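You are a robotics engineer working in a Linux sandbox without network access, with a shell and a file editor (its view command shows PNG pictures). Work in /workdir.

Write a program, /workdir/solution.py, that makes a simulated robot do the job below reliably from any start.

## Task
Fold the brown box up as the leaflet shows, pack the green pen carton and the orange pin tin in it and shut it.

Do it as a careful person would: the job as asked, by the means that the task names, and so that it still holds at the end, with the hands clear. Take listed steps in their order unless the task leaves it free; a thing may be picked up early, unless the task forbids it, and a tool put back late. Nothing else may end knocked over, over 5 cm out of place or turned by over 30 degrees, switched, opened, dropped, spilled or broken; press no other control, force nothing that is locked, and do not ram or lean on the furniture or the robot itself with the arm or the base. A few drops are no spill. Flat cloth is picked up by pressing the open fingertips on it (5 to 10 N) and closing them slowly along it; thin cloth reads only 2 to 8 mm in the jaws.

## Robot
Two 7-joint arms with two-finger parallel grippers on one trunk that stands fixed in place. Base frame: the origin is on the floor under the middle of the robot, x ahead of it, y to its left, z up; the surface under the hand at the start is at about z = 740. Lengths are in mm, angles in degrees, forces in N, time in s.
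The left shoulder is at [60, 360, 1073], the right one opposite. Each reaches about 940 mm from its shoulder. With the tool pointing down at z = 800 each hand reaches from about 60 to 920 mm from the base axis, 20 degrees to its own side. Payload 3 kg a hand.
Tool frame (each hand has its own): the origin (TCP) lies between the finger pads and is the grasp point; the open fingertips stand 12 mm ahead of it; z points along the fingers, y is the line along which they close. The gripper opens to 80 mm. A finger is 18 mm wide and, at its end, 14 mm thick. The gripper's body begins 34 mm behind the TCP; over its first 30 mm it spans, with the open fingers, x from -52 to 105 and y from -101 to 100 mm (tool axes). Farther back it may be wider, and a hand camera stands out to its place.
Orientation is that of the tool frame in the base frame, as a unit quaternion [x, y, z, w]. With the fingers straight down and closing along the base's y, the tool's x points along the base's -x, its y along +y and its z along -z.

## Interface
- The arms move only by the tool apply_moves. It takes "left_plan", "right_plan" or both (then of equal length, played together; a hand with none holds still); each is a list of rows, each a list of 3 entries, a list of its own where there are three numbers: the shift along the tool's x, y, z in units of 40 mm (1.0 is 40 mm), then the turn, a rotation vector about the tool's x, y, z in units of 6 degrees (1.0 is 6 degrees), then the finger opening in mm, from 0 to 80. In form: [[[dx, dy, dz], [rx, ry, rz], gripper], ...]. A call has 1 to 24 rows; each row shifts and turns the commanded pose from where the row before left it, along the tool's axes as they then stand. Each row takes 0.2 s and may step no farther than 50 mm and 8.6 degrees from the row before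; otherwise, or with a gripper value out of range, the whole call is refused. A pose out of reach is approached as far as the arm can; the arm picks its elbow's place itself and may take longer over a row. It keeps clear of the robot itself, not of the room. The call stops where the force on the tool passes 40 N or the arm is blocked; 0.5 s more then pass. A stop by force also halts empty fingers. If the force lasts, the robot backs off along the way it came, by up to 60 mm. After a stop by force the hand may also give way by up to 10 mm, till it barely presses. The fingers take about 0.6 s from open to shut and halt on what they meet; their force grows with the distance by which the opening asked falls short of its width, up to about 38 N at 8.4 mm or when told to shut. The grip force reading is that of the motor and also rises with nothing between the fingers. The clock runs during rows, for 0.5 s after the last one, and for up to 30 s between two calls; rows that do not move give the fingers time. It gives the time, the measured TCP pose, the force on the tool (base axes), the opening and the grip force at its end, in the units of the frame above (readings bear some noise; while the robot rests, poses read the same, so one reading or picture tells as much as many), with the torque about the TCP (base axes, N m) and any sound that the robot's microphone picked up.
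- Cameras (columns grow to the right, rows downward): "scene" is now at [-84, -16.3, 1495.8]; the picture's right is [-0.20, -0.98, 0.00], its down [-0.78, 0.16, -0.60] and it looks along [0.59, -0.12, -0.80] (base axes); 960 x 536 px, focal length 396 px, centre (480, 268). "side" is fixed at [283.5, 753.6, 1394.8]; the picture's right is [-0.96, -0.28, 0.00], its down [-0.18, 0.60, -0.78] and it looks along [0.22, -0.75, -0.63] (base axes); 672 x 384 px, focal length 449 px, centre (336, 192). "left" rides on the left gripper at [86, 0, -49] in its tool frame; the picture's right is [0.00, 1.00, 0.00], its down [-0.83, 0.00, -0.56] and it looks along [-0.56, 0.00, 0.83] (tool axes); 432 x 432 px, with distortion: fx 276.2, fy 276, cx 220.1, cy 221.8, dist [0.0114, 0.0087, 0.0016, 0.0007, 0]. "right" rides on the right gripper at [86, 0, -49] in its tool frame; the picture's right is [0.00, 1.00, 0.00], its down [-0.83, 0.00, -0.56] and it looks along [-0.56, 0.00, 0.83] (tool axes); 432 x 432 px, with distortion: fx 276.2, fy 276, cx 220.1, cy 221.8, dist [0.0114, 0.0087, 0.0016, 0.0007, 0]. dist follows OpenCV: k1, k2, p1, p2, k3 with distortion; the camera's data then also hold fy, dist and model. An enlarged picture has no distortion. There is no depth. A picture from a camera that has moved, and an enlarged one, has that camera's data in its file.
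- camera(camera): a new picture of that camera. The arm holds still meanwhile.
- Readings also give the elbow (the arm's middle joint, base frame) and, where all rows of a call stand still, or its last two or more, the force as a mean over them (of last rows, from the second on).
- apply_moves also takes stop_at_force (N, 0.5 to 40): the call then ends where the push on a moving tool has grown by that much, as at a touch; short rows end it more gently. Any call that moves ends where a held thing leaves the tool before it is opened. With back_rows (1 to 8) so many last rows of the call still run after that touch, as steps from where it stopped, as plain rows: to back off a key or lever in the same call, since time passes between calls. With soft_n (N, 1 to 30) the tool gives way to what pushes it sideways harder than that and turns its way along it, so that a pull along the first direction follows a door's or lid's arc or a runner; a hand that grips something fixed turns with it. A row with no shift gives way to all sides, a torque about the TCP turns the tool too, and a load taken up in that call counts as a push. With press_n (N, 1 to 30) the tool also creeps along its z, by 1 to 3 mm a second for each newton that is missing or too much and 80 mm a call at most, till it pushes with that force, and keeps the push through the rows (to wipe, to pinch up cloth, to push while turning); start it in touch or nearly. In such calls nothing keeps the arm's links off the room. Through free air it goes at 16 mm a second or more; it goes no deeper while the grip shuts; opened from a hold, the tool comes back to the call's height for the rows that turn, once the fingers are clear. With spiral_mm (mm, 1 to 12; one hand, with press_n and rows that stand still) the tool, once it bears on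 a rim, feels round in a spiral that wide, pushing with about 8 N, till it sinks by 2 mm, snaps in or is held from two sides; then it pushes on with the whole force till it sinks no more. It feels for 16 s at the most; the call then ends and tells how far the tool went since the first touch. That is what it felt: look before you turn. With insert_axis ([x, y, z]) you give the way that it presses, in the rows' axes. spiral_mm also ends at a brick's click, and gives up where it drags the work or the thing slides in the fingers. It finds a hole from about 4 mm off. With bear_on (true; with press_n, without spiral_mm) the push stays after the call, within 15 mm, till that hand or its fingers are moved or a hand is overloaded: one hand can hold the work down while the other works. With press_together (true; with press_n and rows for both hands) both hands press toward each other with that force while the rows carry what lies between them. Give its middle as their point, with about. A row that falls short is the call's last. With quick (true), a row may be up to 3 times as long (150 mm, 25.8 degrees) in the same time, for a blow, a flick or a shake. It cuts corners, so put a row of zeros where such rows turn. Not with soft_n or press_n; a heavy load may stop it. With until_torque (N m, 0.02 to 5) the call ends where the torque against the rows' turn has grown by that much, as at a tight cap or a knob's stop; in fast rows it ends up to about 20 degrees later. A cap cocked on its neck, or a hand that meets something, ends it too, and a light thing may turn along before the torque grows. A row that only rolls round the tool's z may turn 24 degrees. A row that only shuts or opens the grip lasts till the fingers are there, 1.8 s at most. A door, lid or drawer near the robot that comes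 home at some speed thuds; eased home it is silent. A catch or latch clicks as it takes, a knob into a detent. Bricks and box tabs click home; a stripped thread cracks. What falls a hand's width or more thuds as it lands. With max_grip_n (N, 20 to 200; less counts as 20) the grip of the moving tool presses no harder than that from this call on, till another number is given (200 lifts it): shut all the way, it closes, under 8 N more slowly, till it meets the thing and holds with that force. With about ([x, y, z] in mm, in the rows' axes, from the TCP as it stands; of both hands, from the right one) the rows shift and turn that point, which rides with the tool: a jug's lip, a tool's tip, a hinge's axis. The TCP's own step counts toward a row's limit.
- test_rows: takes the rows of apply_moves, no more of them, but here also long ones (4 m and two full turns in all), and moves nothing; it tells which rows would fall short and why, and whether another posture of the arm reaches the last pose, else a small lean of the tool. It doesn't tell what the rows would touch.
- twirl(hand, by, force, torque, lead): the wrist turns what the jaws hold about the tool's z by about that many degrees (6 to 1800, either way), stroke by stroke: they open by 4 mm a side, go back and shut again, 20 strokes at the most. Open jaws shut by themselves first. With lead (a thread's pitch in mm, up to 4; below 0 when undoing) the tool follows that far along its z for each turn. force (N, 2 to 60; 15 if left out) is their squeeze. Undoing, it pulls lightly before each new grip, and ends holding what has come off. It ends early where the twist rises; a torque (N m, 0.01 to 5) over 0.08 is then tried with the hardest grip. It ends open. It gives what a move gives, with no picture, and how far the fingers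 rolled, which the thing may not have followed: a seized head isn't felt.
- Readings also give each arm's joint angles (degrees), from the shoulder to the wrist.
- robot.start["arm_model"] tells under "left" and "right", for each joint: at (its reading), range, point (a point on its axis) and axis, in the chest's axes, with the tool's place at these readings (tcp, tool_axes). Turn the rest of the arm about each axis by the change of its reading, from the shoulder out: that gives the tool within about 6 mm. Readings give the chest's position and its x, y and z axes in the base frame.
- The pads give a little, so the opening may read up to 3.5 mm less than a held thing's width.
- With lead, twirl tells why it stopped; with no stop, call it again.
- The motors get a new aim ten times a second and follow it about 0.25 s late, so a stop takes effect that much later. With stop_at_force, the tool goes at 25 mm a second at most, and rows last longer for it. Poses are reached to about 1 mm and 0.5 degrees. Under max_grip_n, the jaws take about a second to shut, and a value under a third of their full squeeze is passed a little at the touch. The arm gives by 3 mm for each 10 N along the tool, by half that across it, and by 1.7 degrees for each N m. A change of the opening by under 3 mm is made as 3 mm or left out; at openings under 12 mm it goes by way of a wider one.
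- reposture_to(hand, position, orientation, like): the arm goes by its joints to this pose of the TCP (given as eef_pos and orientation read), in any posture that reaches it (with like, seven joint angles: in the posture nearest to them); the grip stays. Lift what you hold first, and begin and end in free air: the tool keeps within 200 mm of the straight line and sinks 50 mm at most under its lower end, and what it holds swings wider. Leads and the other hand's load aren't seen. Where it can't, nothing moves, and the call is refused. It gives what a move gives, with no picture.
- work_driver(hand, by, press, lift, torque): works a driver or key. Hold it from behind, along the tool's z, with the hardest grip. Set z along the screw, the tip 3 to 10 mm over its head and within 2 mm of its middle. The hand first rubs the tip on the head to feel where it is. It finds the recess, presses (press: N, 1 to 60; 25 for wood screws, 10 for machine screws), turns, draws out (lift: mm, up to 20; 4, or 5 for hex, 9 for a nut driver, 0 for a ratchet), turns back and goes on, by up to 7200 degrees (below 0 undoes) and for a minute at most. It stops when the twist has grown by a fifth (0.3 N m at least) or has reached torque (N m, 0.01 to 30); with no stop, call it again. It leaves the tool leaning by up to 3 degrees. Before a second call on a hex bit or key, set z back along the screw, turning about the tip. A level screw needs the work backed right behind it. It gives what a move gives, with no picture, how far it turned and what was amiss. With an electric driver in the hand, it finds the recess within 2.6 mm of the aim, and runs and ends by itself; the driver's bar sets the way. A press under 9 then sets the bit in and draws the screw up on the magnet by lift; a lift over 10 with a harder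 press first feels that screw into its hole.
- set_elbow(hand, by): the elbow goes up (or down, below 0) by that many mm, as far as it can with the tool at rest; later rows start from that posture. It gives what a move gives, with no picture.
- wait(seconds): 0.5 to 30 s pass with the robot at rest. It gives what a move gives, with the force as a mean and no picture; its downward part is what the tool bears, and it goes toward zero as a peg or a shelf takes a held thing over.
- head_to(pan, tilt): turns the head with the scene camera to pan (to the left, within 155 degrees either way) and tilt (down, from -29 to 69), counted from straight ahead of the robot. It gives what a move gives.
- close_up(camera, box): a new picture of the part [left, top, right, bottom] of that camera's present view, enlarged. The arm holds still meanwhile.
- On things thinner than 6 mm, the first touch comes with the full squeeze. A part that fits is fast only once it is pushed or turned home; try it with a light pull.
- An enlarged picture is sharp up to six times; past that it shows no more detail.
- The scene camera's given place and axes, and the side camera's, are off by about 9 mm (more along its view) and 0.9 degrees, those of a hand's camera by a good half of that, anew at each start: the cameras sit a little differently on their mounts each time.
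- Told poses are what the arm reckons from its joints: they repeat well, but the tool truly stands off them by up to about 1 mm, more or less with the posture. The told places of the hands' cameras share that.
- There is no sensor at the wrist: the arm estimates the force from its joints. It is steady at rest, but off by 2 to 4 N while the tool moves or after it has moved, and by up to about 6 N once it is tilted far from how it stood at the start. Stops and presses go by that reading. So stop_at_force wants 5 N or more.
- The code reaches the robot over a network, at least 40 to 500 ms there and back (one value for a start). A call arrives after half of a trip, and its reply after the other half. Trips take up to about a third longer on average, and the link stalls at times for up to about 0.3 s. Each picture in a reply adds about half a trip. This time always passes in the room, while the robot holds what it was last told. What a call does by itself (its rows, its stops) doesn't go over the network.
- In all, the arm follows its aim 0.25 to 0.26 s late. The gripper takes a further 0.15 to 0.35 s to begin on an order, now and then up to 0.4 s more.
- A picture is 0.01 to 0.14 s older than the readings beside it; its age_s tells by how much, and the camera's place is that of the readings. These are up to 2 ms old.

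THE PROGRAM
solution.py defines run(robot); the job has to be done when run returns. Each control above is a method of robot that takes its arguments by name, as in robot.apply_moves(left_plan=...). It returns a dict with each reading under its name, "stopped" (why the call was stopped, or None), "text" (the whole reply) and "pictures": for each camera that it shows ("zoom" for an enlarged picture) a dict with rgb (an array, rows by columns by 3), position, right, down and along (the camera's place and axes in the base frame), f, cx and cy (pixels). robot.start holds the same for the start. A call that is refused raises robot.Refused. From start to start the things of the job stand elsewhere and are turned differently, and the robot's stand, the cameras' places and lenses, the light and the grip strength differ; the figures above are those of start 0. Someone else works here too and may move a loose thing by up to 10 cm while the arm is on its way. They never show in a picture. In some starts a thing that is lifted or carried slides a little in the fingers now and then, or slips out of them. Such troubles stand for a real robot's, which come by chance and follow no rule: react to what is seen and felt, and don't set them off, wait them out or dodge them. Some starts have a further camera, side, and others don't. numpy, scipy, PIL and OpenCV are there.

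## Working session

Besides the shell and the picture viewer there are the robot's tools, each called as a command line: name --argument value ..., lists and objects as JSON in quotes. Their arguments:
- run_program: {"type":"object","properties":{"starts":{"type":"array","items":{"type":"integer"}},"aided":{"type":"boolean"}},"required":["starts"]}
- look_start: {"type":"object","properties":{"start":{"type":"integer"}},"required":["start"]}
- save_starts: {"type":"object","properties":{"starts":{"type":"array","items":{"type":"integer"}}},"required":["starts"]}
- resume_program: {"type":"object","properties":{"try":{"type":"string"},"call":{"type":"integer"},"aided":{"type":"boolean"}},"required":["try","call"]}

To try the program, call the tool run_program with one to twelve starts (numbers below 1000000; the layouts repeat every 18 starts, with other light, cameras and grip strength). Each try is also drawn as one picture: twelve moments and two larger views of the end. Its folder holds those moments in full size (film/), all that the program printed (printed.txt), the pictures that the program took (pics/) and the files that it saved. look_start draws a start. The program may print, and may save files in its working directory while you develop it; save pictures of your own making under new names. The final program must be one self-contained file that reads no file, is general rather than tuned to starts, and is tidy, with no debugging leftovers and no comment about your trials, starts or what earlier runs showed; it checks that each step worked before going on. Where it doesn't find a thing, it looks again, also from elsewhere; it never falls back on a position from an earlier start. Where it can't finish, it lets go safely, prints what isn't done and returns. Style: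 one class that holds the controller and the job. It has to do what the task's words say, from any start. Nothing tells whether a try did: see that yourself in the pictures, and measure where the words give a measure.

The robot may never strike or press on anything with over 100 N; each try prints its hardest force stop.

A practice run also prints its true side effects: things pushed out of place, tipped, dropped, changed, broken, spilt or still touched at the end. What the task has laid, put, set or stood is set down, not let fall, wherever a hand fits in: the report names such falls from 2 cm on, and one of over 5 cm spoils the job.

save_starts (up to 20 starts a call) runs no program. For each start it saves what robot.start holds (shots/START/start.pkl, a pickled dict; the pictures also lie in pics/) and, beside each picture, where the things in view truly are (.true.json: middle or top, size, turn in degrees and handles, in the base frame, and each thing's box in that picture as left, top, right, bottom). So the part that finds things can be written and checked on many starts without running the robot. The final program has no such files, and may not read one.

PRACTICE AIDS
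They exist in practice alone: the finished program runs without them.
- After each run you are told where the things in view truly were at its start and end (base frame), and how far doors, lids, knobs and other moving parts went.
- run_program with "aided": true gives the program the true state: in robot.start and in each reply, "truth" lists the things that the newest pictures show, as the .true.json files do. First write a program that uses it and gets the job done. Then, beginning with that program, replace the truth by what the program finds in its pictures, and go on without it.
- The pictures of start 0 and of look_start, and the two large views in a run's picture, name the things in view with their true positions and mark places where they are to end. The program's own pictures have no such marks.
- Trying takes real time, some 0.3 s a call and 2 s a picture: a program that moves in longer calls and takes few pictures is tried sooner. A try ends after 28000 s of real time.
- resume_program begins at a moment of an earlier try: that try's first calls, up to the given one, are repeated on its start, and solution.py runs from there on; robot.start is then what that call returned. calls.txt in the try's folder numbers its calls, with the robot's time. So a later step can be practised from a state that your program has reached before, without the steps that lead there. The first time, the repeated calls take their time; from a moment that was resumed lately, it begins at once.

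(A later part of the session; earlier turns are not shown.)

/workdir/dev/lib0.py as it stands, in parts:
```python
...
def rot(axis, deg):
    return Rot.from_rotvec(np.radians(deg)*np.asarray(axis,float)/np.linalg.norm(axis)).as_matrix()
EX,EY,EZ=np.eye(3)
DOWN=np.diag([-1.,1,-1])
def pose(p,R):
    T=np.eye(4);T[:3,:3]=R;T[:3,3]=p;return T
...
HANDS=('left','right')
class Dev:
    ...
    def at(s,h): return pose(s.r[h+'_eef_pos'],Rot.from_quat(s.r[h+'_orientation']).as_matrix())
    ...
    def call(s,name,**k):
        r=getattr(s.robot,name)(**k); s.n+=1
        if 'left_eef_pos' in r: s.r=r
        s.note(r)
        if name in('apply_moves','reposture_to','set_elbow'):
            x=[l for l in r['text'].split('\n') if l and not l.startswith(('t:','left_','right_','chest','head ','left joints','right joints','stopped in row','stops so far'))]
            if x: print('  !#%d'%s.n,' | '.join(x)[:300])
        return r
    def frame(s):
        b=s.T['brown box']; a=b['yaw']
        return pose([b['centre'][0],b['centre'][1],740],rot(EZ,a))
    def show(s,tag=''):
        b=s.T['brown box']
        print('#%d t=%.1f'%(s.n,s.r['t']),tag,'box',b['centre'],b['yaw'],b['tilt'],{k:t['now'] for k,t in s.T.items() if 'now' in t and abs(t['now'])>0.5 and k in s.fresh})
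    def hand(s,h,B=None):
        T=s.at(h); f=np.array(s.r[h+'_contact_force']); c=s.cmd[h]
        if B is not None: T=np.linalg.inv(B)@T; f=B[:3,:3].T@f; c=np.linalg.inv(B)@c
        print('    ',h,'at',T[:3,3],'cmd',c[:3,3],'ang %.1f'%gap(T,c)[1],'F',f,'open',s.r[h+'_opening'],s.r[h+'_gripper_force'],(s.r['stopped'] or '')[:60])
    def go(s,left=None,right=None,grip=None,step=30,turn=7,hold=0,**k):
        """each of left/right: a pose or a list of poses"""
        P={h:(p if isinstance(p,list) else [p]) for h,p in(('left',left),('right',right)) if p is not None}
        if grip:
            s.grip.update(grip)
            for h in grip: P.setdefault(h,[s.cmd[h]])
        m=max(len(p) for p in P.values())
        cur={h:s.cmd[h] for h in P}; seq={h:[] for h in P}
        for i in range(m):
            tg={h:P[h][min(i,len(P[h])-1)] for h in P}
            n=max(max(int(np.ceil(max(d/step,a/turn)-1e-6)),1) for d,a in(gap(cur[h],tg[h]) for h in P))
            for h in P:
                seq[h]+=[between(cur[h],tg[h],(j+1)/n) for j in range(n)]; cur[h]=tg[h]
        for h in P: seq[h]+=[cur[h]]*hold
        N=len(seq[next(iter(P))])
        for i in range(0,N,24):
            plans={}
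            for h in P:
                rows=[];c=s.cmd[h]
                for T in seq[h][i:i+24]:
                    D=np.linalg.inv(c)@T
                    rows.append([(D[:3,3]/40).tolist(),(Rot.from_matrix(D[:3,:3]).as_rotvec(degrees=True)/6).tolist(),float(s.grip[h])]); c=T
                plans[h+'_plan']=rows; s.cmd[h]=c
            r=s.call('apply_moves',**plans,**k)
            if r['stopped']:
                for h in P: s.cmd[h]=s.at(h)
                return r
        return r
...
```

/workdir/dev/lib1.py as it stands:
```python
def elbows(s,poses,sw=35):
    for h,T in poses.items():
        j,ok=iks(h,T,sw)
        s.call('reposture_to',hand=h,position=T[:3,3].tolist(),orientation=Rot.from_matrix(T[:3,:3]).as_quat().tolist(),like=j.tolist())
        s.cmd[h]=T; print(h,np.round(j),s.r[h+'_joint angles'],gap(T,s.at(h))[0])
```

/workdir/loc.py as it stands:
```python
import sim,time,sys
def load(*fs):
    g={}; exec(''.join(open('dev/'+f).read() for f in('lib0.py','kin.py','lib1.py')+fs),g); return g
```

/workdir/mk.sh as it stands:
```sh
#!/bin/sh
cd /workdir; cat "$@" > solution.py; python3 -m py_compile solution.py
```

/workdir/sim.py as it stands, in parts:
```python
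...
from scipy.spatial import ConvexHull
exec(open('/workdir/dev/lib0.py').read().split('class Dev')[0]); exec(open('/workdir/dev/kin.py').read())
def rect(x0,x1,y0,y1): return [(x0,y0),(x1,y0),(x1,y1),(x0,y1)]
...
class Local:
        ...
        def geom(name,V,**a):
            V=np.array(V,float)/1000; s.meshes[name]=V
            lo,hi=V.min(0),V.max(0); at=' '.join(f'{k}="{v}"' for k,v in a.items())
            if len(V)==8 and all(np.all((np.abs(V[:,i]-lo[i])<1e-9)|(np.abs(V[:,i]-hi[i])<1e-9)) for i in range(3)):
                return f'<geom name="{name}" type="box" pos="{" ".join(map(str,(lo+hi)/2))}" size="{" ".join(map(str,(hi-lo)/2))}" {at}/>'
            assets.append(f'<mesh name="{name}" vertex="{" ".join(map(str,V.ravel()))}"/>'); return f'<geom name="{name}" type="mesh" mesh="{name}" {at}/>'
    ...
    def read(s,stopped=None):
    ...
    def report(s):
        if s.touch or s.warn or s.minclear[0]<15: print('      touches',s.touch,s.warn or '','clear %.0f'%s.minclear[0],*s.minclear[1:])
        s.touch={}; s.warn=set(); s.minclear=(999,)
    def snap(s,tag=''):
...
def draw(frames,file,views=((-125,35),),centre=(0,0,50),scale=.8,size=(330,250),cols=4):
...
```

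```bash
cd /workdir; cat > dev/j1.py <<'EOF'
ACROSS={'left':rot(EZ,-90)@DOWN,'right':rot(EZ,90)@DOWN}
ALONG=DOWN
TIP=12.3
class Job(Dev):
    def sync(s): s.B=s.frame()
    def P(s,p,R): return s.B@pose(np.asarray(p,float)-R[:,2]*TIP,R)   # p: middle between the fingertips
    def here(s,h,real=False):
        T=np.linalg.inv(s.B)@(s.at(h) if real else s.cmd[h]); return T[:3,3]+T[:3,2]*TIP,T[:3,:3]
    def mark(s,tag):
        s.show(tag)
        if hasattr(s.robot,'snap'): s.robot.snap(tag); s.robot.report()
    def hop(s,h,p,R,g,z=75):
        q,R0=s.here(h)
        s.go(**{h:[s.P([q[0],q[1],max(q[2],z)],R0)]},step=25)
        s.go(**{h:[s.P([p[0],p[1],max(z,p[2])],R),s.P(p,R)]},grip={h:g},step=40,turn=8.5)
    def press(s,h,z=3,by=9):
        q,R=s.here(h); s.go(**{h:s.P([q[0],q[1],z-by],R)},step=5)
    def hold(s,h,x,y,R,g=80,z=3,by=9):
        s.hop(h,[x,y,z+8],R,g); s.press(h,z,by)
    def lift(s,h,pivot,out,length,R,g,top=40):
        other='left' if h=='right' else 'right'
        pivot=np.array([*pivot,1.5]); out=np.array(out,float); ax=np.cross(out,EZ)
        lead=-g/2 if g else 14.5; R0=rot(ax,-1.7 if g else 0)@R
        c=pivot+out*(length+6+lead)
        s.hop(h,c+6*EZ,R0,g,z=40); s.go(**{h:s.P(c-5*EZ,R0)},step=3,stop_at_force=5)
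        c[2]=s.here(h,True)[0][2]+.3
        s.go(**{h:s.P(c,R0)}); s.press(other)
        aim=c-out*14; s.go(**{h:s.P(aim,R0)},step=3)
        for _ in range(3):
            lag=(s.here(h,True)[0]-aim)@out
            if lag>3.3: break
            aim=aim-out*min(6,2*(4.3-lag)); s.go(**{h:s.P(aim,R0)},step=3)
        print('   z %.1f lag %.1f over %.1f'%(c[2],lag,(c-aim)@out-6),s.B[:3,:3].T@s.r[h+'_contact_force'])
        r=length-lag
        path=[aim+r*(out*(np.cos(t)-1)+EZ*np.sin(t)) for t in np.radians([1.5,3,5,8,*range(12,top+1,4)])]
        s.go(**{h:[s.P(p,R0) for p in path]},hold=3); s.mark('lifted')
        s.go(**{h:s.P([c[0],c[1],path[-1][2]],R0)},step=8); s.mark('free')
    def arc(s,pivot,out,length,angles,R,lead,depth=12,preload=2):
        pivot=np.array([*pivot,1.5]); out=np.array(out,float); res=[]; a0=angles[0]
        for a in angles:
            t=np.radians(a); u=out*np.cos(t)+EZ*np.sin(t); n=-out*np.sin(t)+EZ*np.cos(t)
            e=pivot+u*(length-preload*(a<60))-1.5*n
            e=e-depth*(EZ if a<90 else u); e[2]=max(e[2],4+(a-a0)*.65 if a<60 else 0)
            res.append(s.P(e+out*lead,R))
        return res
    def fold(s,h,pivot,out,length,R,top,g=80,dwell=5):
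        lead=-g/2 if g else 14.5; out=np.array(out,float)
        s.hop(h,np.array([*pivot,4])+out*(length+6+lead),R,g,z=30)
        s.go(**{h:s.arc(pivot,out,length,list(range(8,top,7))+[top],R,lead)},step=8); s.hand(h,s.B); s.call('wait',seconds=dwell); s.mark('over')
        s.go(**{h:s.arc(pivot,out,length,list(range(top,65,-12)),R,lead,preload=0)},step=14)
    def sides(s):
        elbows(s,dict(left=s.P([45,150,150],ALONG),right=s.P([-110,-150,150],ACROSS['right'])))
        for k in(-1,1):
            s.hop('left',[-45*k,90,11],ALONG,80)
            s.lift('right',[k*91.5,10],k*EX,55.2,ACROSS['right'],80); s.sync()
            s.fold('right',[k*91.5,-55],k*EX,55.2,ACROSS['right'],148)
            s.hop('right',[k*60,-110,85],ACROSS['right'],80); s.mark('side')
    def ear(s,h,k,m,R,top=172,r=40,z=37):
        hinge=np.array([k*93.,m*78.3,z]); half=np.abs(R[:2,:2])@[8.75,14.5]; path=[]
        for b in [-22,*range(-10,top,12),top]:
            t=np.radians(b); u=np.array([-k*np.sin(t),m*np.cos(t),0]); n=np.array([-k*np.cos(t),-m*np.sin(t),0])
            c=hinge+u*r-1.5*n; c[:2]-=half*np.clip(n[:2]*3,-1,1)
            c[0]+=k*np.interp(b,[0,60,110,170],[2,-3,2,12]); path.append(c)
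        s.hop(h,path[0],R,0); s.go(**{h:[s.P(c,R) for c in path]},step=10,hold=4); s.mark('ear over')
        s.go(**{h:[s.P(c,R) for c in [path[-1]-k*EX*25-m*EY*8,path[-1]-k*EX*35-m*EY*25]]},step=10); s.sync()
    def front_ears(s):
        s.hold('left',20,125,ALONG)
        for k in(-1,1): s.ear('right',k,-1,ACROSS['right']); s.mark('ear')
EOF
cat > t1.py <<'EOF'
from loc import *
g=load('j1.py'); r=sim.Local(500,80,0,mut=.3,mu=.3); s=g['Job'](r); s.sync(); s.sides(); s.front_ears()
sim.draw(r.frames,'m0.png',views=((-125,35),),cols=4)
EOF
time python t1.py
```

```text
left [-62.  36.  77. 133. -49.  49.  49.] [-62.4, 35.9, 77.1, 133.4, -48.9, 49.4, 48.6] 0.0
right [-52.  35.  89. 145. -51.  47. -13.] [-51.6, 34.8, 89.0, 145.0, -51.0, 47.3, -12.8] 0.0
  !#7 stopped: force
   z 2.0 lag 4.5 over 8.0 [-11.6  -2.4   0. ]
#11 t=20.4 lifted box [504.0, 80.0, 741.0] 1 0 {'left side': 38.7}
      touches {}  clear 0 h2 h1
#12 t=21.9 free box [504.0, 80.0, 741.0] 1 0 {'left side': 16.6}
      touches {}  clear 6 h2 h1
     right at [-18.3 -55.2  41.2] cmd [-15.7 -55.   38. ] ang 0.7 F [-6.8 -0.6  8.6] open 80.2 1.0 
#16 t=34.2 over box [504.0, 80.0, 741.0] 1 0 {'left side': 142.0, 'left front ear': -23.2, 'left back ear': -25.8}
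      touches {}  clear 15 h2 h2
#19 t=38.7 side box [504.0, 80.0, 741.0] 1 0 {'left side': 82.4, 'left front ear': -8.5, 'left back ear': -9.8}
      touches {}  clear 15 h2 h2
  !#23 stopped: force
  !#24 stopped: force
  !#26 stopped: force
   z 48.4 lag -4.2 over 26.0 [ 3.4 -2.5  1.1]
#31 t=56.0 lifted box [504.0, 89.0, 741.0] 1 0 {'left side': 82.4, 'left front ear': -8.5, 'left back ear': -9.8}
      touches {'left/body x right/body': 26.4}  clear -1 h2 h1
#32 t=57.9 free box [504.0, 89.0, 741.0] 1 0 {'left side': 82.4, 'left front ear': -8.5, 'left back ear': -9.8}
     right at [ 15.7 -72.6  36.7] cmd [ 15.7 -55.   38. ] ang 5.7 F [0. 0. 0.] open 80.0 0.0 
#36 t=70.2 over box [503.0, 89.0, 741.0] 0 0 {'left side': 82.4, 'left front ear': -8.5, 'left back ear': -9.8}
#39 t=74.7 side box [503.0, 89.0, 741.0] 0 0 {'left side': 82.4, 'left front ear': -8.5, 'left back ear': -9.8}
#46 t=89.0 ear over box [503.0, 89.0, 741.0] 0 0 {'left side': 78.2, 'left front ear': -4.4, 'left back ear': -9.9}
#47 t=90.7 ear box [503.0, 89.0, 741.0] 0 0 {'left side': 82.4, 'left front ear': -4.4, 'left back ear': -9.8}
#51 t=100.9 ear over box [503.0, 89.0, 741.0] 0 0 {'left side': 82.4, 'left front ear': -4.4, 'left back ear': -9.8}
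#52 t=102.6 ear box [503.0, 89.0, 741.0] 0 0 {'left side': 82.4, 'left front ear': -4.4, 'left back ear': -9.8}
      touches {}  clear 8 h2 blk
real	0m26.755s
user	0m26.495s
sys	0m0.138s
```

View /workdir/m0.png

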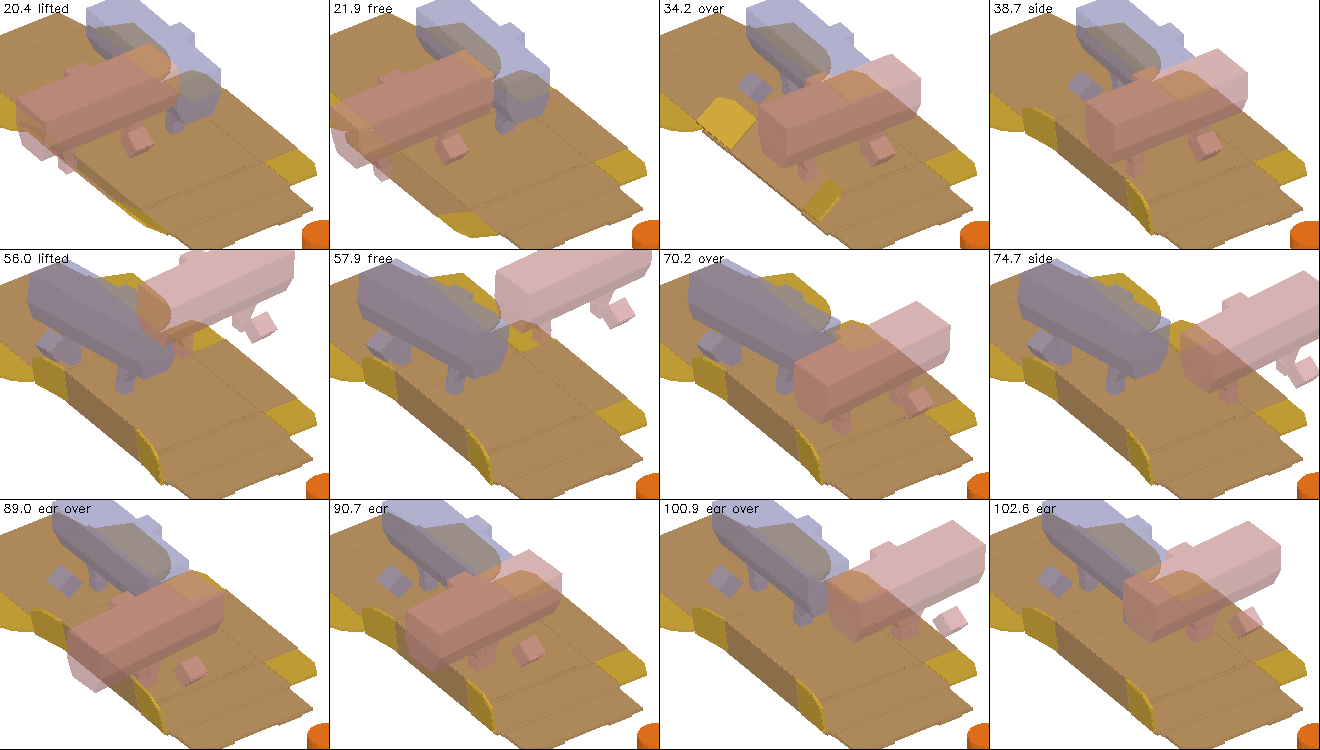

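```bash
cd /workdir; python - <<'EOF'
s=open('dev/lib0.py').read()
s=s.replace("for h in P: s.cmd[h]=s.at(h)\n                return r","for h in HANDS: s.cmd[h]=s.at(h)\n                return r")
open('dev/lib0.py','w').write(s)
s=open('dev/j1.py').read()
s=s.replace("[-45*k,90,11]","[-55*k,95,11]").replace("[k*91.5,10]","[k*91.5,0]").replace("s.hop('right',[k*60,-110,85],ACROSS['right'],80)","s.hop('right',[120,-70,85],ACROSS['right'],80)")
s+='''
    def front_wall(s):
        s.hop('right',[0,-200,90],ALONG,0); s.hop('left',[0,70,11],ALONG,80)
        s.lift('right',[0,-141],-EY,55.3,ALONG,0,top=56)
        s.sync()
'''
open('dev/j1.py','w').write(s)
EOF
cat > t1.py <<'EOF'
from loc import *
g=load('j1.py'); A={'left side':83,'right side':83,'left front ear':-9,'right front ear':-9}
r=sim.Local(500,80,0,mut=.3,mu=.3,angles=A); s=g['Job'](r); s.sync(); g['elbows'](s,dict(left=s.P([45,150,150],g['ALONG']),right=s.P([-110,-150,150],g['ACROSS']['right'])))
s.front_ears(); s.front_wall()
sim.draw(r.frames,'m0.png',views=((-155,25),),cols=4,centre=(0,-60,50))
EOF
time python t1.py
```

```text
left [-62.  36.  77. 133. -49.  49.  49.] [-62.4, 35.9, 77.1, 133.4, -48.9, 49.4, 48.6] 0.0
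right [-52.  35.  89. 145. -51.  47. -13.] [-51.6, 34.8, 89.0, 145.0, -51.0, 47.3, -12.8] 0.0
#9 t=19.8 ear over box [481.0, 106.0, 743.0] -12 1 {'front wall': -1.5, 'back wall': 1.0, 'left side': 92.6, 'left front ear': 94.1, 'right side': 82.9, 'right front ear': -9.0}
      touches {'left front ear x right/shankm': 0.5, 'left front ear x right/shankp': 6.6}  clear 43 h2 h1
#10 t=21.5 ear box [504.0, 132.0, 743.0] -9 1 {'front wall': -1.5, 'back wall': 0.9, 'left side': 92.9, 'left front ear': 94.2, 'right side': 82.9, 'right front ear': -9.0}
#14 t=31.7 ear over box [519.0, 150.0, 743.0] 2 1 {'front wall': -1.5, 'back wall': 1.1, 'left side': 83.0, 'left front ear': 53.6, 'right side': 92.7, 'right front ear': 93.9}
      touches {'right front ear x right/shankp': 0.6, 'right front ear x right/shankm': 6.4, 'left/body x right/blk': 21.9}  clear -8 h2 h1
  !#15 stopped: force
#15 t=32.5 ear box [510.0, 168.0, 741.0] 0 0 {'left side': 83.0, 'left front ear': 53.6, 'right side': 86.9, 'right front ear': 79.7}
      touches {'left/body x right/blk': 26.8}  clear -13 h2 h1
  !#22 stopped: force
   z 0.3 lag 4.7 over 8.0 [  0.1 -12.1   0.1]
#26 t=51.1 lifted box [508.0, 171.0, 741.0] -1 0 {'wall top': 11.4, 'inner wall': 43.7, 'left side': 83.0, 'left front ear': 53.6, 'right side': 83.0, 'right front ear': 52.5}
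#27 t=52.8 free box [508.0, 171.0, 741.0] -1 0 {'wall top': 2.1, 'inner wall': 19.2, 'left side': 83.0, 'left front ear': 53.6, 'right side': 83.0, 'right front ear': 52.5}
real	0m13.694s
user	0m13.510s
sys	0m0.120s
```

```bash
cd /workdir; python - <<'EOF'
s=open('dev/j1.py').read()
s=s.replace("[0,60,110,170],[2,-3,2,12]","[0,45,90,130,170],[2,3,12,16,16]").replace("top=172,r=40","top=172,r=42")
open('dev/j1.py','w').write(s)
EOF
sed -i 's/s.front_ears(); s.front_wall()/s.front_ears()/' t1.py; time python t1.py
```

```text
left [-62.  36.  77. 133. -49.  49.  49.] [-62.4, 35.9, 77.1, 133.4, -48.9, 49.4, 48.6] 0.0
right [-52.  35.  89. 145. -51.  47. -13.] [-51.6, 34.8, 89.0, 145.0, -51.0, 47.3, -12.8] 0.0
#9 t=19.6 ear over box [484.0, 107.0, 743.0] -12 1 {'front wall': -1.5, 'back wall': 1.1, 'left side': 92.8, 'left front ear': 94.1, 'right side': 82.9, 'right front ear': -9.0}
      touches {'left front ear x right/shankm': 3.1, 'left front ear x right/shankp': 7.4}  clear 42 h2 h1
#10 t=21.3 ear box [507.0, 133.0, 743.0] -9 1 {'front wall': -1.5, 'back wall': 0.9, 'left side': 93.0, 'left front ear': 94.2, 'right side': 82.9, 'right front ear': -9.0}
      touches {'left front ear x right/shankm': 1.0}  clear 14 h2 h1
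#14 t=31.3 ear over box [517.0, 154.0, 741.0] 2 0 {'left side': 83.0, 'left front ear': 53.7, 'right side': 90.0, 'right front ear': 98.4}
      touches {'right front ear x right/shankp': 1.5, 'right front ear x right/shankm': 14.0, 'left/body x right/body': 17.4}  clear -11 h2 h1
  !#15 stopped: force
#15 t=32.7 ear box [514.0, 175.0, 742.0] 4 0 {'left side': 83.0, 'left front ear': 53.7, 'right side': 84.5, 'right front ear': 89.9}
      touches {'left/body x right/body': 37.2}  clear -33 h2 h1
real	0m8.914s
user	0m8.866s
sys	0m0.104s
```

```bash
cd /workdir; cat > t1.py <<'EOF'
from loc import *
g=load('j1.py'); A={'left side':83,'right side':83,'left front ear':-9,'right front ear':-9}
r=sim.Local(500,80,0,mut=.3,mu=.3,angles=A); s=g['Job'](r); s.sync(); g['elbows'](s,dict(left=s.P([45,150,150],g['ALONG']),right=s.P([-110,-150,150],g['ACROSS']['right'])))
s.hold('left',20,125,g['ALONG'])
run=r.run
def tr(T,to=None,stop=None):
    x=run(T,to,stop)
    if to: t={x['name']:x.get('now') for x in r.read()['truth']}; print(s.here('right',True)[0],t['brown box left side'],t['brown box left front ear'],r.F['right'],sorted({' '.join(sorted(r.m.geom(x).name for x in c.geom)) for c in r.d.contact[:r.d.ncon] if any('left front ear' in r.m.geom(x).name for x in c.geom)}))
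    return x
r.run=tr
s.ear('right',-1,-1,g['ACROSS']['right'])
EOF
time python t1.py | tail -36 | head -24
```

```text
[-110. -150.  150.] 82.9 -9.0 [-0.  0.  0.] []
[-126.6 -107.9   37. ] 82.9 -9.0 [ 0. -0. -0.] []
[-126.6 -107.9   37. ] 82.9 -9.0 [-0.  0.  0.] []
[-126.6 -107.9   37. ] 83.6 -6.5 [-0.  0.  0.] []
[-126.6 -107.9   37. ] 85.1 -2.6 [-0.1  0.1  0.1] []
[-126.6 -107.9   37. ] 87.0 1.4 [-0.3  0.3  0.3] ['left front ear:0 right/shankm']
[-126.6 -107.9   37. ] 89.8 10.0 [-0.4  0.3  0.3] ['left front ear:0 right/shankm']
[-126.6 -107.9   37. ] 90.0 20.6 [-0.6  0.3  0.1] ['left front ear:0 right/tipm']
[-126.6 -107.9   37. ] 89.3 33.6 [-0.2 -0.9  0.4] ['left front ear:0 right/shankm', 'left front ear:0 right/tipm']
[-126.6 -107.9   37. ] 88.2 46.3 [ 0.1 -1.4  0.9] ['left front ear:0 right/shankm']
[-126.6 -107.9   37. ] 86.7 58.8 [ 0.3 -1.5  1.1] ['left front ear:0 right/shankm']
[-126.6 -107.9   37. ] 86.7 72.0 [ 0.4 -1.4  1.1] ['left front ear:0 right/shankm']
[-126.6 -107.9   37. ] 89.3 78.3 [-0.6 -1.1 -0.3] ['left front ear:0 right/shankm']
[-126.6 -107.9   37. ] 90.2 84.9 [-1.  -1.1 -0.5] ['left front ear:0 right/shankm', 'left front ear:0 right/tipm']
[-126.6 -107.9   37. ] 91.3 91.6 [-1.  -2.1 -0.1] ['left front ear:0 right/shankp', 'left front ear:0 right/tipp']
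[-126.6 -107.9   37. ] 93.1 93.8 [-4.  -8.6  1.3] ['floor:0 left front ear:0', 'floor:1 left front ear:0', 'left front ear:0 right/shankp', 'left front ear:0 right/tipp']
[-126.6 -107.9   37. ] 93.5 93.9 [ -6.6 -14.    2.7] ['floor:0 left front ear:0', 'floor:1 left front ear:0', 'left front ear:0 right/shankp', 'left front ear:0 right/tipp']
[-126.6 -107.9   37. ] 93.9 94.1 [ -8.9 -19.1   4. ] ['floor:0 left front ear:0', 'floor:1 left front ear:0', 'floor:4 left front ear:0', 'left front ear:0 right/shankp', 'left front ear:0 right/tipp']
[-126.6 -107.9   37. ] 94.0 94.1 [ -7.7 -24.2   5.1] ['floor:0 left front ear:0', 'floor:1 left front ear:0', 'floor:4 left front ear:0', 'left front ear:0 right/shankp', 'left front ear:0 right/tipm', 'left front ear:0 right/tipp']
[-126.6 -107.9   37. ] 94.0 94.2 [ -7.5 -24.6   4.6] ['floor:0 left front ear:0', 'floor:1 left front ear:0', 'floor:4 left front ear:0', 'left front ear:0 right/shankm', 'left front ear:0 right/shankp', 'left front ear:0 right/tipm', 'left front ear:0 right/tipp']
[-126.6 -107.9   37. ] 94.0 94.2 [ -5.3 -24.    4.1] ['floor:0 left front ear:0', 'floor:1 left front ear:0', 'floor:4 left front ear:0', 'left front ear:0 right/shankm', 'left front ear:0 right/tipm', 'left front ear:0 right/tipp']
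[-126.6 -107.9   37. ] 93.8 94.2 [ -2.5 -20.4   2.6] ['floor:0 left front ear:0', 'floor:1 left front ear:0', 'left front ear:0 right/shankm', 'left front ear:0 right/tipm']
[-126.6 -107.9   37. ] 93.7 94.1 [ -2.3 -19.6   2.1] ['floor:0 left front ear:0', 'floor:1 left front ear:0', 'left front ear:0 right/tipm']
[-126.6 -107.9   37. ] 93.5 94.1 [ -2.  -18.8   1.7] ['floor:0 left front ear:0', 'floor:1 left front ear:0', 'left front ear:0 right/tipm']
real	0m4.422s
user	0m4.564s
sys	0m0.066s
```

```bash
cd /workdir; python - <<'EOF'
s=open('dev/j1.py').read()
a=s.index("    def ear(");b=s.index("    def front_ears")
s=s[:a]+'''    def ear(s,h,k,m,R,z=38,g=45):
        # path of the pushing finger's middle from the hinge: inward, toward the tray's middle
        way=[(-32,-42),(-10,-44),(12,-44),(30,-38),(40,-26),(38,-10),(34,4),(28,18),(18,29),(4,34)]
        path=[s.P([k*(91.5-x-7.25-g/2),m*(78.3-y),z],R) for x,y in way+[(24,30),(42,10)]]
        s.hop(h,[k*(91.5-way[0][0]-7.25-g/2),m*(78.3-way[0][1]),z],R,g); s.go(**{h:path[:-2]},step=10,hold=4); s.mark('ear over')
        s.go(**{h:path[-2]},step=12); s.sync()
'''+s[b:]
open('dev/j1.py','w').write(s)
EOF
sed -i "s/print(s.here('right',True)\[0\],/print(/" t1.py; python t1.py | tail -36 | cut -c1-150
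```

```text
left [-62.  36.  77. 133. -49.  49.  49.] [-62.4, 35.9, 77.1, 133.4, -48.9, 49.4, 48.6] 0.0
right [-52.  35.  89. 145. -51.  47. -13.] [-51.6, 34.8, 89.0, 145.0, -51.0, 47.3, -12.8] 0.0
82.9 -9.0 [ 0. -0.  0.] []
82.9 -9.0 [-0. -0.  0.] []
82.9 -9.0 [ 0.  0. -0.] []
82.9 -9.0 [-0. -0.  0.] []
82.9 -9.0 [0. 0. 0.] []
82.9 -9.0 [-0. -0. -0.] []
82.9 -9.0 [-0.  0.  0.] []
84.1 -4.1 [-0.1 -0.   0.1] ['left front ear:0 right/tipp']
87.4 1.9 [-0.3  0.1  0.2] ['left front ear:0 right/tipp']
89.9 9.9 [-0.4  0.2  0.1] ['left front ear:0 right/tipp']
90.0 20.7 [-0.6  0.3 -0.1] ['left front ear:0 right/tipp']
90.6 30.0 [-0.7  0.2 -0.1] ['left front ear:0 right/tipp']
91.0 42.2 [-0.9  0.  -0.3] ['left front ear:0 right/tipp']
91.2 52.9 [-0.9 -0.2 -0.2] ['left front ear:0 right/tipp']
91.2 62.3 [-1.  -0.4 -0.2] ['left front ear:0 right/tipp']
90.9 71.1 [-1.  -0.5 -0.2] []
88.0 80.4 [ 0.3 -1.1  0.7] ['left front ear:0 right/tipp']
86.6 90.0 [ 0.5 -1.1  0.8] ['left front ear:0 right/shankp']
85.1 101.7 [ 0.9 -1.6  1.5] ['left front ear:0 right/tipp']
84.8 114.3 [ 0.7 -1.8  1.1] ['left front ear:0 right/tipp']
85.0 127.5 [ 0.  -2.5  0.3] ['left front ear:0 right/tipp']
83.1 137.9 [ 0.1 -2.8  0.3] ['left front ear:0 right/tipp']
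79.4 146.7 [ 0.5 -2.6  0.6] ['left front ear:0 right/tipp']
75.5 153.4 [ 0.8 -2.4  0.5] ['left front ear:0 right/tipp']
69.9 159.2 [ 1.1 -2.3  0.2] ['left front ear:0 right/tipp']
61.9 161.7 [ 1.8 -2.9  0.2] ['left front ear:0 right/tipp']
61.9 161.4 [ 1.9 -2.3  0.2] ['left front ear:0 right/tipp']
61.9 161.4 [ 1.8 -1.9  0.5] ['left front ear:0 right/tipp']
61.9 161.3 [ 1.8 -1.6  0.6] ['left front ear:0 right/tipp']
61.9 161.2 [ 1.8 -0.9  0.9] ['left front ear:0 right/tipp']
#9 t=19.0 ear over box [500.0, 80.0, 741.0] 0 0 {'left side': 62.0, 'left front ear': 161.2, 'right side': 82.9, 'right front ear': -9.0}
      touches {'left front ear x right/shankp': 1.2}  clear 42 h2 blk
72.5 156.7 [1.3 0.2 1.8] ['left front ear:0 right/tipp']
79.5 149.1 [ 0.6 -1.4  0.7] ['left front ear:0 right/tipp']
```

```bash
cd /workdir; python - <<'EOF'
s=open('dev/j1.py').read()
a=s.index("    def front_wall")
s=s[:a]+'''    def front_wall(s):
        s.hop('right',[20,-200,90],ALONG,0); s.hop('left',[48,85,11],ALONG,80)
        s.lift('right',[20,-141],-EY,55.3,ALONG,0,top=56)
        s.sync(); X=-25
        s.hop('right',[X,-200-14.5,6],ALONG,0,z=40)
        s.go(right=[s.P([X,y-14.5,z],ALONG) for y,z in[(-190,9),(-183,25),(-170,46),(-155,62),(-138,73),(-110,80),(-90,76)]],step=8,hold=8); s.mark('stage 1')
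        s.go(right=[s.P([X,y-14.5,z],ALONG) for y,z in[(-138,73),(-185,70)]],step=15); s.mark('back'); s.sync()
    def roll(s):
        X=-25
        def cage(y,z,t,g):
            R=rot(EX,t)@ALONG; return s.P(np.array([X,y,z])+rot(EX,t)@EY*g/2,R)
        s.go(right=cage(-245,45,25,55),grip={'right':55})
        for y,z in[(-190,50),(-160,45),(-135,30),(-115,30),(-100,35),(-84,40)]:
            s.go(right=cage(y,z,25,55),step=8); s.mark('B %d'%y)
        for z,t,g in[(37,22,48),(30,14,41),(24,6,30),(17,0,20),(15,0,0)]:
            s.go(right=cage(-84,z,t,max(g,10)),grip={'right':g},step=4,turn=2,hold=3); s.mark('g %d'%g); s.hand('right',s.B)
        s.go(grip={'right':24},hold=3); s.hop('right',[X,-78,85],ALONG,24); s.mark('rolled')
'''
open('dev/j1.py','w').write(s)
EOF
cat > t1.py <<'EOF'
from loc import *
g=load('j1.py'); A={'left side':83,'right side':83,'left front ear':-9,'right front ear':-9}
r=sim.Local(500,80,0,mut=.3,mu=.3,angles=A); s=g['Job'](r); s.sync(); g['elbows'](s,dict(left=s.P([45,150,150],g['ALONG']),right=s.P([-110,-150,150],g['ACROSS']['right'])))
s.front_ears(); s.front_wall(); s.roll()
sim.draw(r.frames[4:],'m0.png',views=((-170,12),),cols=4,centre=(0,-90,60),scale=1.1)
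EOF
time python t1.py | sed 's/left/L/g;s/right/R/g;s/front/f/g' | cut -c1-200
```

```text
L [-62.  36.  77. 133. -49.  49.  49.] [-62.4, 35.9, 77.1, 133.4, -48.9, 49.4, 48.6] 0.0
R [-52.  35.  89. 145. -51.  47. -13.] [-51.6, 34.8, 89.0, 145.0, -51.0, 47.3, -12.8] 0.0
#9 t=19.0 ear over box [500.0, 80.0, 741.0] 0 0 {'L side': 62.0, 'L f ear': 161.2, 'R side': 82.9, 'R f ear': -9.0}
      touches {'L f ear x R/shankp': 1.2}  clear 42 h2 blk
#10 t=20.1 ear box [499.0, 80.0, 741.0] 0 0 {'L side': 78.7, 'L f ear': 148.8, 'R side': 82.9, 'R f ear': -9.0}
#14 t=29.3 ear over box [500.0, 80.0, 741.0] 0 0 {'L side': 83.0, 'L f ear': 90.2, 'R side': 62.1, 'R f ear': 161.3}
      touches {'R f ear x R/shankm': 1.1}  clear 20 h2 blk
#15 t=30.4 ear box [500.0, 80.0, 741.0] 0 0 {'L side': 83.0, 'L f ear': 90.2, 'R side': 78.7, 'R f ear': 148.7}
  !#22 stopped: force
   z 0.3 lag 4.7 over 8.0 [ -0.7 -12.3   0.1]
#26 t=49.6 lifted box [500.0, 83.0, 741.0] 0 0 {'wall top': 11.3, 'inner wall': 44.0, 'L side': 83.0, 'L f ear': 90.2, 'R side': 83.0, 'R f ear': 90.2}
#27 t=51.3 free box [500.0, 83.0, 741.0] 0 0 {'wall top': 2.0, 'inner wall': 19.4, 'L side': 83.0, 'L f ear': 90.2, 'R side': 83.0, 'R f ear': 90.2}
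#31 t=60.9 stage 1 box [500.0, 83.0, 741.0] 0 0 {'f wall': 46.1, 'wall top': 46.8, 'inner wall': 44.4, 'L side': 83.0, 'L f ear': 90.2, 'R side': 83.0, 'R f ear': 90.2}
#32 t=63.2 back box [500.0, 83.0, 741.0] 0 0 {'f wall': 21.7, 'wall top': 22.8, 'inner wall': 22.6, 'L side': 83.0, 'L f ear': 90.2, 'R side': 83.0, 'R f ear': 90.2}
#34 t=66.8 B -190 box [500.0, 83.0, 741.0] 0 0 {'f wall': 19.2, 'wall top': 39.0, 'inner wall': 39.2, 'L side': 83.0, 'L f ear': 90.2, 'R side': 83.0, 'R f ear': 90.2}
#35 t=68.3 B -160 box [500.0, 83.0, 741.0] 0 0 {'f wall': 24.5, 'wall top': 51.9, 'inner wall': 52.0, 'L side': 83.0, 'L f ear': 90.2, 'R side': 83.0, 'R f ear': 90.2}
#36 t=69.8 B -135 box [500.0, 83.0, 741.0] 0 0 {'f wall': 34.0, 'wall top': 65.0, 'inner wall': 60.4, 'L side': 86.9, 'L f ear': 98.3, 'R side': 86.9, 'R f ear': 98.3}
#37 t=71.1 B -115 box [500.0, 83.0, 741.0] 0 0 {'f wall': 55.1, 'wall top': 58.6, 'inner wall': 60.6, 'L side': 88.9, 'L f ear': 100.6, 'R side': 88.9, 'R f ear': 100.6}
#38 t=72.2 B -100 box [500.0, 83.0, 741.0] 0 0 {'f wall': 68.6, 'wall top': 58.0, 'inner wall': 53.9, 'L side': 87.5, 'L f ear': 93.1, 'R side': 87.5, 'R f ear': 93.1}
#39 t=73.5 B -84 box [500.0, 83.0, 741.0] 0 0 {'f wall': 86.1, 'wall top': 47.6, 'inner wall': 45.7, 'L side': 83.0, 'L f ear': 90.2, 'R side': 83.0, 'R f ear': 90.2}
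#40 t=75.2 g 48 box [500.0, 83.0, 741.0] 0 0 {'f wall': 86.6, 'wall top': 53.3, 'inner wall': 49.6, 'L side': 83.8, 'L f ear': 90.3, 'R side': 83.8, 'R f ear': 90.3}
     R at [-25.  -67.2  58.1] cmd [-25.  -66.4  57.4] ang 0.0 F [ 0.  -2.3  1.9] open 48.3 1.2 
#41 t=77.3 g 41 box [500.0, 83.0, 741.0] 0 0 {'f wall': 86.7, 'wall top': 64.4, 'inner wall': 59.7, 'L side': 86.6, 'L f ear': 89.4, 'R side': 86.6, 'R f ear': 89.4}
     R at [-25.  -67.5  48. ] cmd [-25.  -67.1  46.9] ang 0.1 F [ 0.  -1.   2.9] open 41.3 1.5 
#42 t=79.4 g 30 box [500.0, 83.0, 741.0] 0 0 {'f wall': 87.7, 'wall top': 75.8, 'inner wall': 70.5, 'L side': 88.5, 'L f ear': 89.6, 'R side': 88.5, 'R f ear': 89.6}
     R at [-25.  -70.   39.1] cmd [-25.  -70.4  37.8] ang 0.1 F [0.  1.  3.5] open 30.4 1.9 
#43 t=81.3 g 20 box [500.0, 83.0, 741.0] 0 0 {'f wall': 88.6, 'wall top': 84.4, 'inner wall': 80.9, 'L side': 89.3, 'L f ear': 89.7, 'R side': 89.3, 'R f ear': 89.7}
      touches {}  clear 13 h2 h2
     R at [-25.  -73.3  30.4] cmd [-25.  -74.   29.3] ang 0.1 F [0.  1.7 3. ] open 20.5 2.3 
   [tabs home]
#44 t=83.0 g 0 box [500.0, 83.0, 741.0] 0 0 {'f wall': 89.6, 'wall top': 90.7, 'inner wall': 90.6, 'L side': 89.8, 'L f ear': 89.7, 'R side': 89.8, 'R f ear': 89.7}
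      touches {}  clear 14 h2 h2
     R at [-25.  -78.4  28.9] cmd [-25.  -79.   27.3] ang 0.2 F [-0.1  1.6  4.2] open 8.5 35.0 
#47 t=86.9 rolled box [500.0, 83.0, 741.0] 0 0 {'f wall': 90.0, 'wall top': 90.0, 'inner wall': 90.0, 'L side': 89.8, 'L f ear': 90.3, 'R side': 89.8, 'R f ear': 90.3}
      touches {}  clear 14 h2 h2
real	0m18.373s
user	0m17.938s
sys	0m0.202s
```

View /workdir/m0.png

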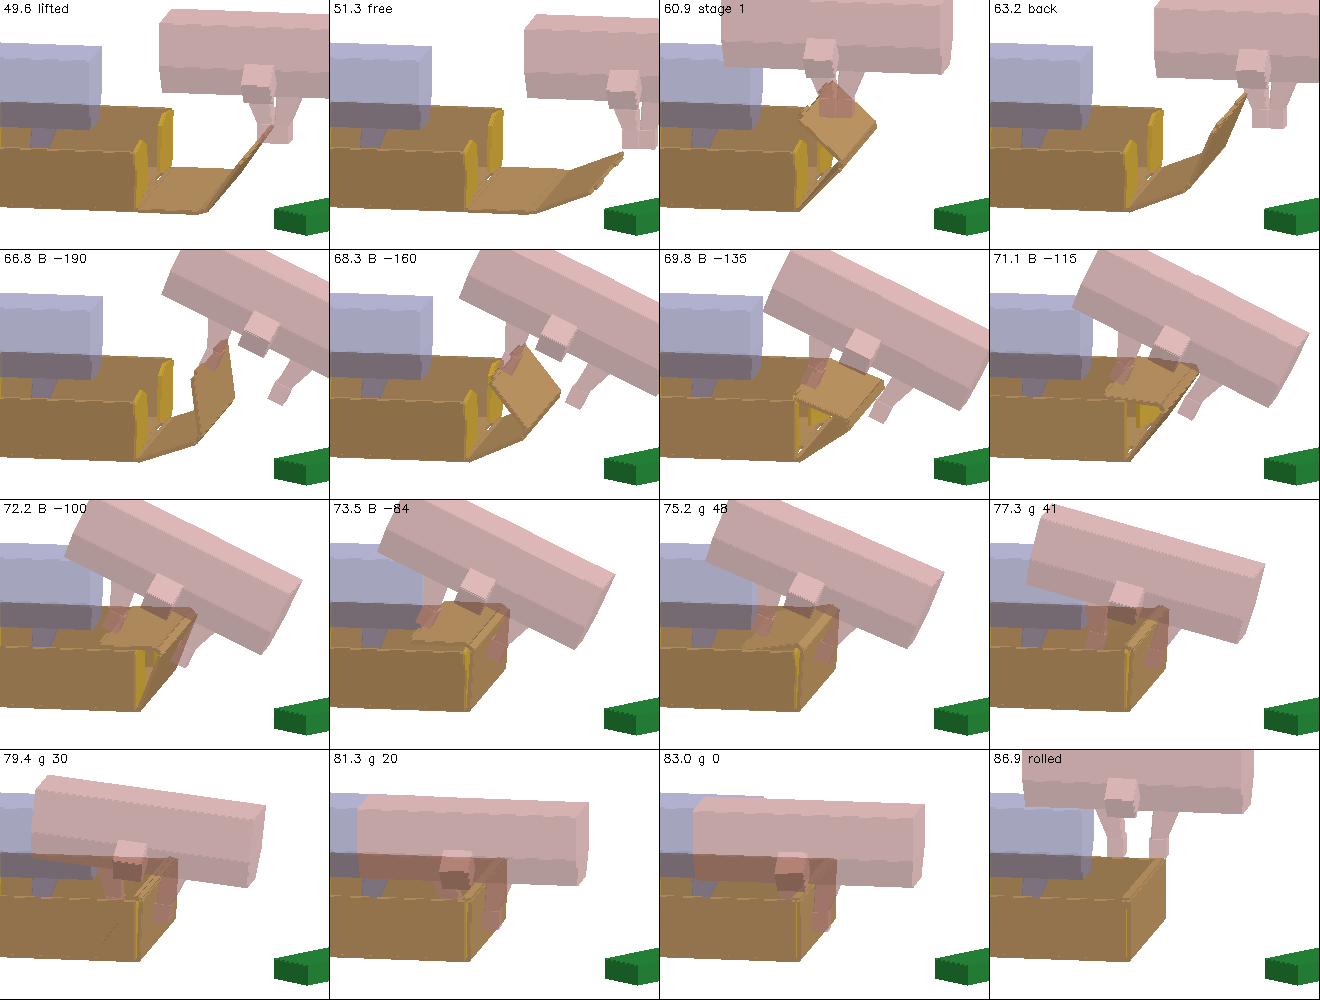

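```bash
cd /workdir; cat > dev/r1.py <<'EOF'
def run(robot):
    s=Job(robot); s.sync(); s.sides(); s.front_ears(); s.front_wall(); s.roll()
EOF
python - <<'EOF'
s=open('/workdir/dev/lib0.py').read()
s=s.replace("{k:t['now'] for k,t in s.T.items() if 'now' in t and abs(t['now'])>0.5 and k in s.fresh}","' '.join(''.join(w[0] for w in k.split()).upper()+('' if k in s.fresh else '?')+'=%.0f'%t['now'] for k,t in s.T.items() if 'now' in t and abs(t['now'])>1)").replace("'box',b['centre'],b['yaw']","'%.0f,%.0f'%tuple(b['centre'][:2]),b['yaw']")
open('/workdir/dev/lib0.py','w').write(s)
EOF
./mk.sh dev/lib0.py dev/kin.py dev/lib1.py dev/j1.py dev/r1.py
```

```text
(no output)
```

run_program --starts '[5]' --aided true

```text
start 5: the program crashed; ended at 23 s after 11 calls; force stops 0; side effects: sbox is still touched; sbox back is still touched; sbox lid is still touched; picture: runs/022_start5/film.png
truly, at the start (base frame, mm): brown box middle [493.0, 136.0, 742.0], turned 8.0 degrees; green pen carton middle [496.0, -169.0, 749.0], turned 150.0 degrees; brown box inside top [493.0, 138.0, 743.0], turned 8.0 degrees; orange pin tin middle [679.0, -115.0, 749.0], turned -70.0 degrees; brown box inner wall middle [518.0, -33.0, 742.0], turned to 0.0 degrees (shut 90.0, open 0.0); brown box wall top middle [513.0, -3.0, 742.0], turned to -0.0 degrees (shut 90.0, open 0.0); brown box back wall middle [477.0, 244.0, 742.0], turned to -0.1 degrees (shut 90.0, open 0.0); brown box right back ear middle [595.0, 260.0, 742.0], turned to -0.0 degrees (shut 90.0, open 0.0); brown box right side middle [611.0, 154.0, 742.0], turned to -0.0 degrees (shut 90.0, open 0.0); brown box front wall middle [509.0, 28.0, 742.0], turned to 0.0 degrees (shut 90.0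, open 0.0); brown box right front ear middle [626.0, 47.0, 742.0], turned to 0.0 degrees (shut 90.0, open 0.0); brown box lid middle [462.0, 347.0, 742.0], turned to 0.1 degrees (shut 90.0, open 0.0); brown box left front ear middle [391.0, 12.0, 742.0], turned to 0.0 degrees (shut 90.0, open 0.0); brown box right lid wing middle [568.0, 366.0, 742.0], turned to -0.0 degrees (shut 90.0, open 0.0); brown box left back ear middle [359.0, 225.0, 742.0], turned to -0.0 degrees (shut 90.0, open 0.0); brown box left side middle [375.0, 119.0, 742.0], turned to -0.0 degrees (shut 90.0, open 0.0)
truly, at the end (base frame, mm): brown box middle [496.0, 136.0, 741.0], turned 9.0 degrees; green pen carton middle [496.0, -169.0, 749.0], turned 150.0 degrees; brown box inside top [496.0, 138.0, 743.0], turned 9.0 degrees; orange pin tin middle [679.0, -115.0, 749.0], turned -70.0 degrees; brown box left side middle [378.0, 118.0, 742.0], turned to -0.0 degrees (shut 90.0, open 0.0); brown box back wall middle [480.0, 244.0, 741.0], turned to -0.0 degrees (shut 90.0, open 0.0); brown box right back ear middle [597.0, 260.0, 742.0], turned to 0.1 degrees (shut 90.0, open 0.0); brown box right side middle [614.0, 154.0, 742.0], turned to 0.1 degrees (shut 90.0, open 0.0); brown box left back ear middle [362.0, 224.0, 742.0], turned to 0.0 degrees (shut 90.0, open 0.0); brown box left front ear middle [395.0, 12.0, 742.0], turned to 0.0 degrees (shut 90.0, open 0.0); brown box lid middle [464.0, 347.0, 741.0], turned to 0.0 degrees (shut 90.0, open 0.0); brown box right lid wing middle [570.0, 367.0, 742.0], turned to 0.1 degrees (shut 90.0, open 0.0); brown box front wall middle [513.0, 28.0, 742.0], turned to 0.0 degrees (shut 90.0, open 0.0); brown box wall top middle [517.0, -3.0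, 742.0], turned to -0.0 degrees (shut 90.0, open 0.0); brown box inner wall middle [522.0, -33.0, 742.0], turned to -0.0 degrees (shut 90.0, open 0.0); brown box left lid wing middle [356.0, 334.0, 742.0], turned to 0.0 degrees (shut 90.0, open 0.0)
truly, parts that move: brown box inner wall turns from 90 (shut) to 0 (open) degrees: 0 at the start, 0 to 0 on the way, -0 at the end; brown box wall top turns from 90 (shut) to 0 (open) degrees: -0 at the start, -0 to -0 on the way, -0 at the end; brown box back wall turns from 90 (shut) to 0 (open) degrees: -0.1 at the start, -0.1 to 0 on the way, -0 at the end; brown box right back ear turns from 90 (shut) to 0 (open) degrees: -0 at the start, -0 to 0.1 on the way, 0.1 at the end; brown box right side turns from 90 (shut) to 0 (open) degrees: -0 at the start, -0 to 0.1 on the way, 0.1 at the end; brown box front wall turns from 90 (shut) to 0 (open) degrees: 0 at the start, 0 to 0 on the way, 0 at the end; brown box right front ear turns from 90 (shut) to 0 (open) degrees: 0 at the start, 0 to 0 on the way, 0 at the end; brown box lid turns from 90 (shut) to 0 (open) degrees: 0.1 at the start, 0 to 0.1 on the way, 0 at the end
left [-79.  35.  85. 141. -50.  48.  52.] [-78.1, 32.6, 84.1, 141.1, -47.7, 46.5, 50.4] 0.41182799231111955
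right [-39.  35.  81. 138. -50.  49. -20.] [-38.9, 33.7, 81.0, 138.1, -48.0, 47.2, -20.6] 0.5612798033285777
   z 2.1 lag 5.5 over 8.0 [-9.9 -4.1  1.5]
#11 t=22.4 lifted 496,136 9.0 0 
Traceback (most recent call last):
  File "solution.py", line 249, in run
    s=Job(robot); s.sync(); s.sides(); s.front_ears(); s.front_wall(); s.roll()
                            ~~~~~~~^^
  File "solution.py", line 218, in sides
    s.lift('right',[k*91.5,0],k*EX,55.2,ACROSS['right'],80); s.sync()
    ~~~~~~^^^^^^^^^^^^^^^^^^^^^^^^^^^^^^^^^^^^^^^^^^^^^^^^^
  File "solution.py", line 199, in lift
    s.go(**{h:[s.P(p,R0) for p in path]},hold=3); s.mark('lifted')
                                                  ~~~~~~^^^^^^^^^^
  File "solution.py", line 174, in mark
    if hasattr(s.robot,'snap'): s.robot.snap(tag); s.robot.report()
                                ~~~~~~~~~~~~^^^^^
TypeError: Robot.__getattr__.<locals>.call() takes 0 positional arguments but 1 was given
```

```bash
cd /workdir; sed -i "s/if hasattr(s.robot,'snap'):/if type(s.robot).__name__=='Local':/" dev/j1.py; cat > dev/r2.py <<'EOF'
def run(robot):
    s=Job(robot); s.sync(); h='right'
    elbows(s,dict(left=s.P([55,150,150],ALONG),right=s.P([-110,-150,150],ACROSS['right'])))
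    s.hop('left',[55,80,11],ALONG,80); out=-EX; ax=np.cross(out,EZ)
    for name,R,g,lead in [('pad1.7',rot(ax,-1.7)@ACROSS[h],80,-40),('pad4',rot(ax,-4)@ACROSS[h],80,-40),('outer',ACROSS[h],0,14.5),('outer-2',rot(ax,-2)@ACROSS[h],0,14.5),('outer+2',rot(ax,2)@ACROSS[h],0,14.5),('xface',ALONG,0,8.75),('corner',rot(EZ,30)@DOWN,0,14.8)]:
        s.sync(); c=np.array([-146.7,0,0])+out*(5+lead)
        s.hop(h,c+8*EZ,R,g,z=30); s.go(**{h:s.P(c-5*EZ,R)},step=3,stop_at_force=5); z0=s.here(h,True)[0][2]; s.press('left')
        res=[]
        for dz in(.3,-.7,-2):
            for over in(5,9):
                s.sync(); c[2]=z0+dz; aim=c-out*(5+over)
                s.go(**{h:[s.P(c+4*EZ,R),s.P(c,R),s.P(aim,R)]},step=4)
                q=s.here(h,True)[0]; f=s.B[:3,:3].T@s.r[h+'_contact_force']
                s.go(**{h:[s.P(aim+EZ*z,R) for z in(1,2,3.5,5.5,8-dz)]})
                res.append('%+.1f/%d: lag%.1f z%+.1f F%.0f,%.0f ->%.1f'%(dz,over,(q-aim)@out,q[2]-z0,-f[0],f[2],s.T['left side']['now']))
                s.go(**{h:s.P(c+EZ*8,R)},step=8)
        print(name,'z0 %.1f'%z0,' | '.join(res),'rest',s.T['left side']['now'])
EOF
./mk.sh dev/lib0.py dev/kin.py dev/lib1.py dev/j1.py dev/r2.py
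```

```text
(no output)
```

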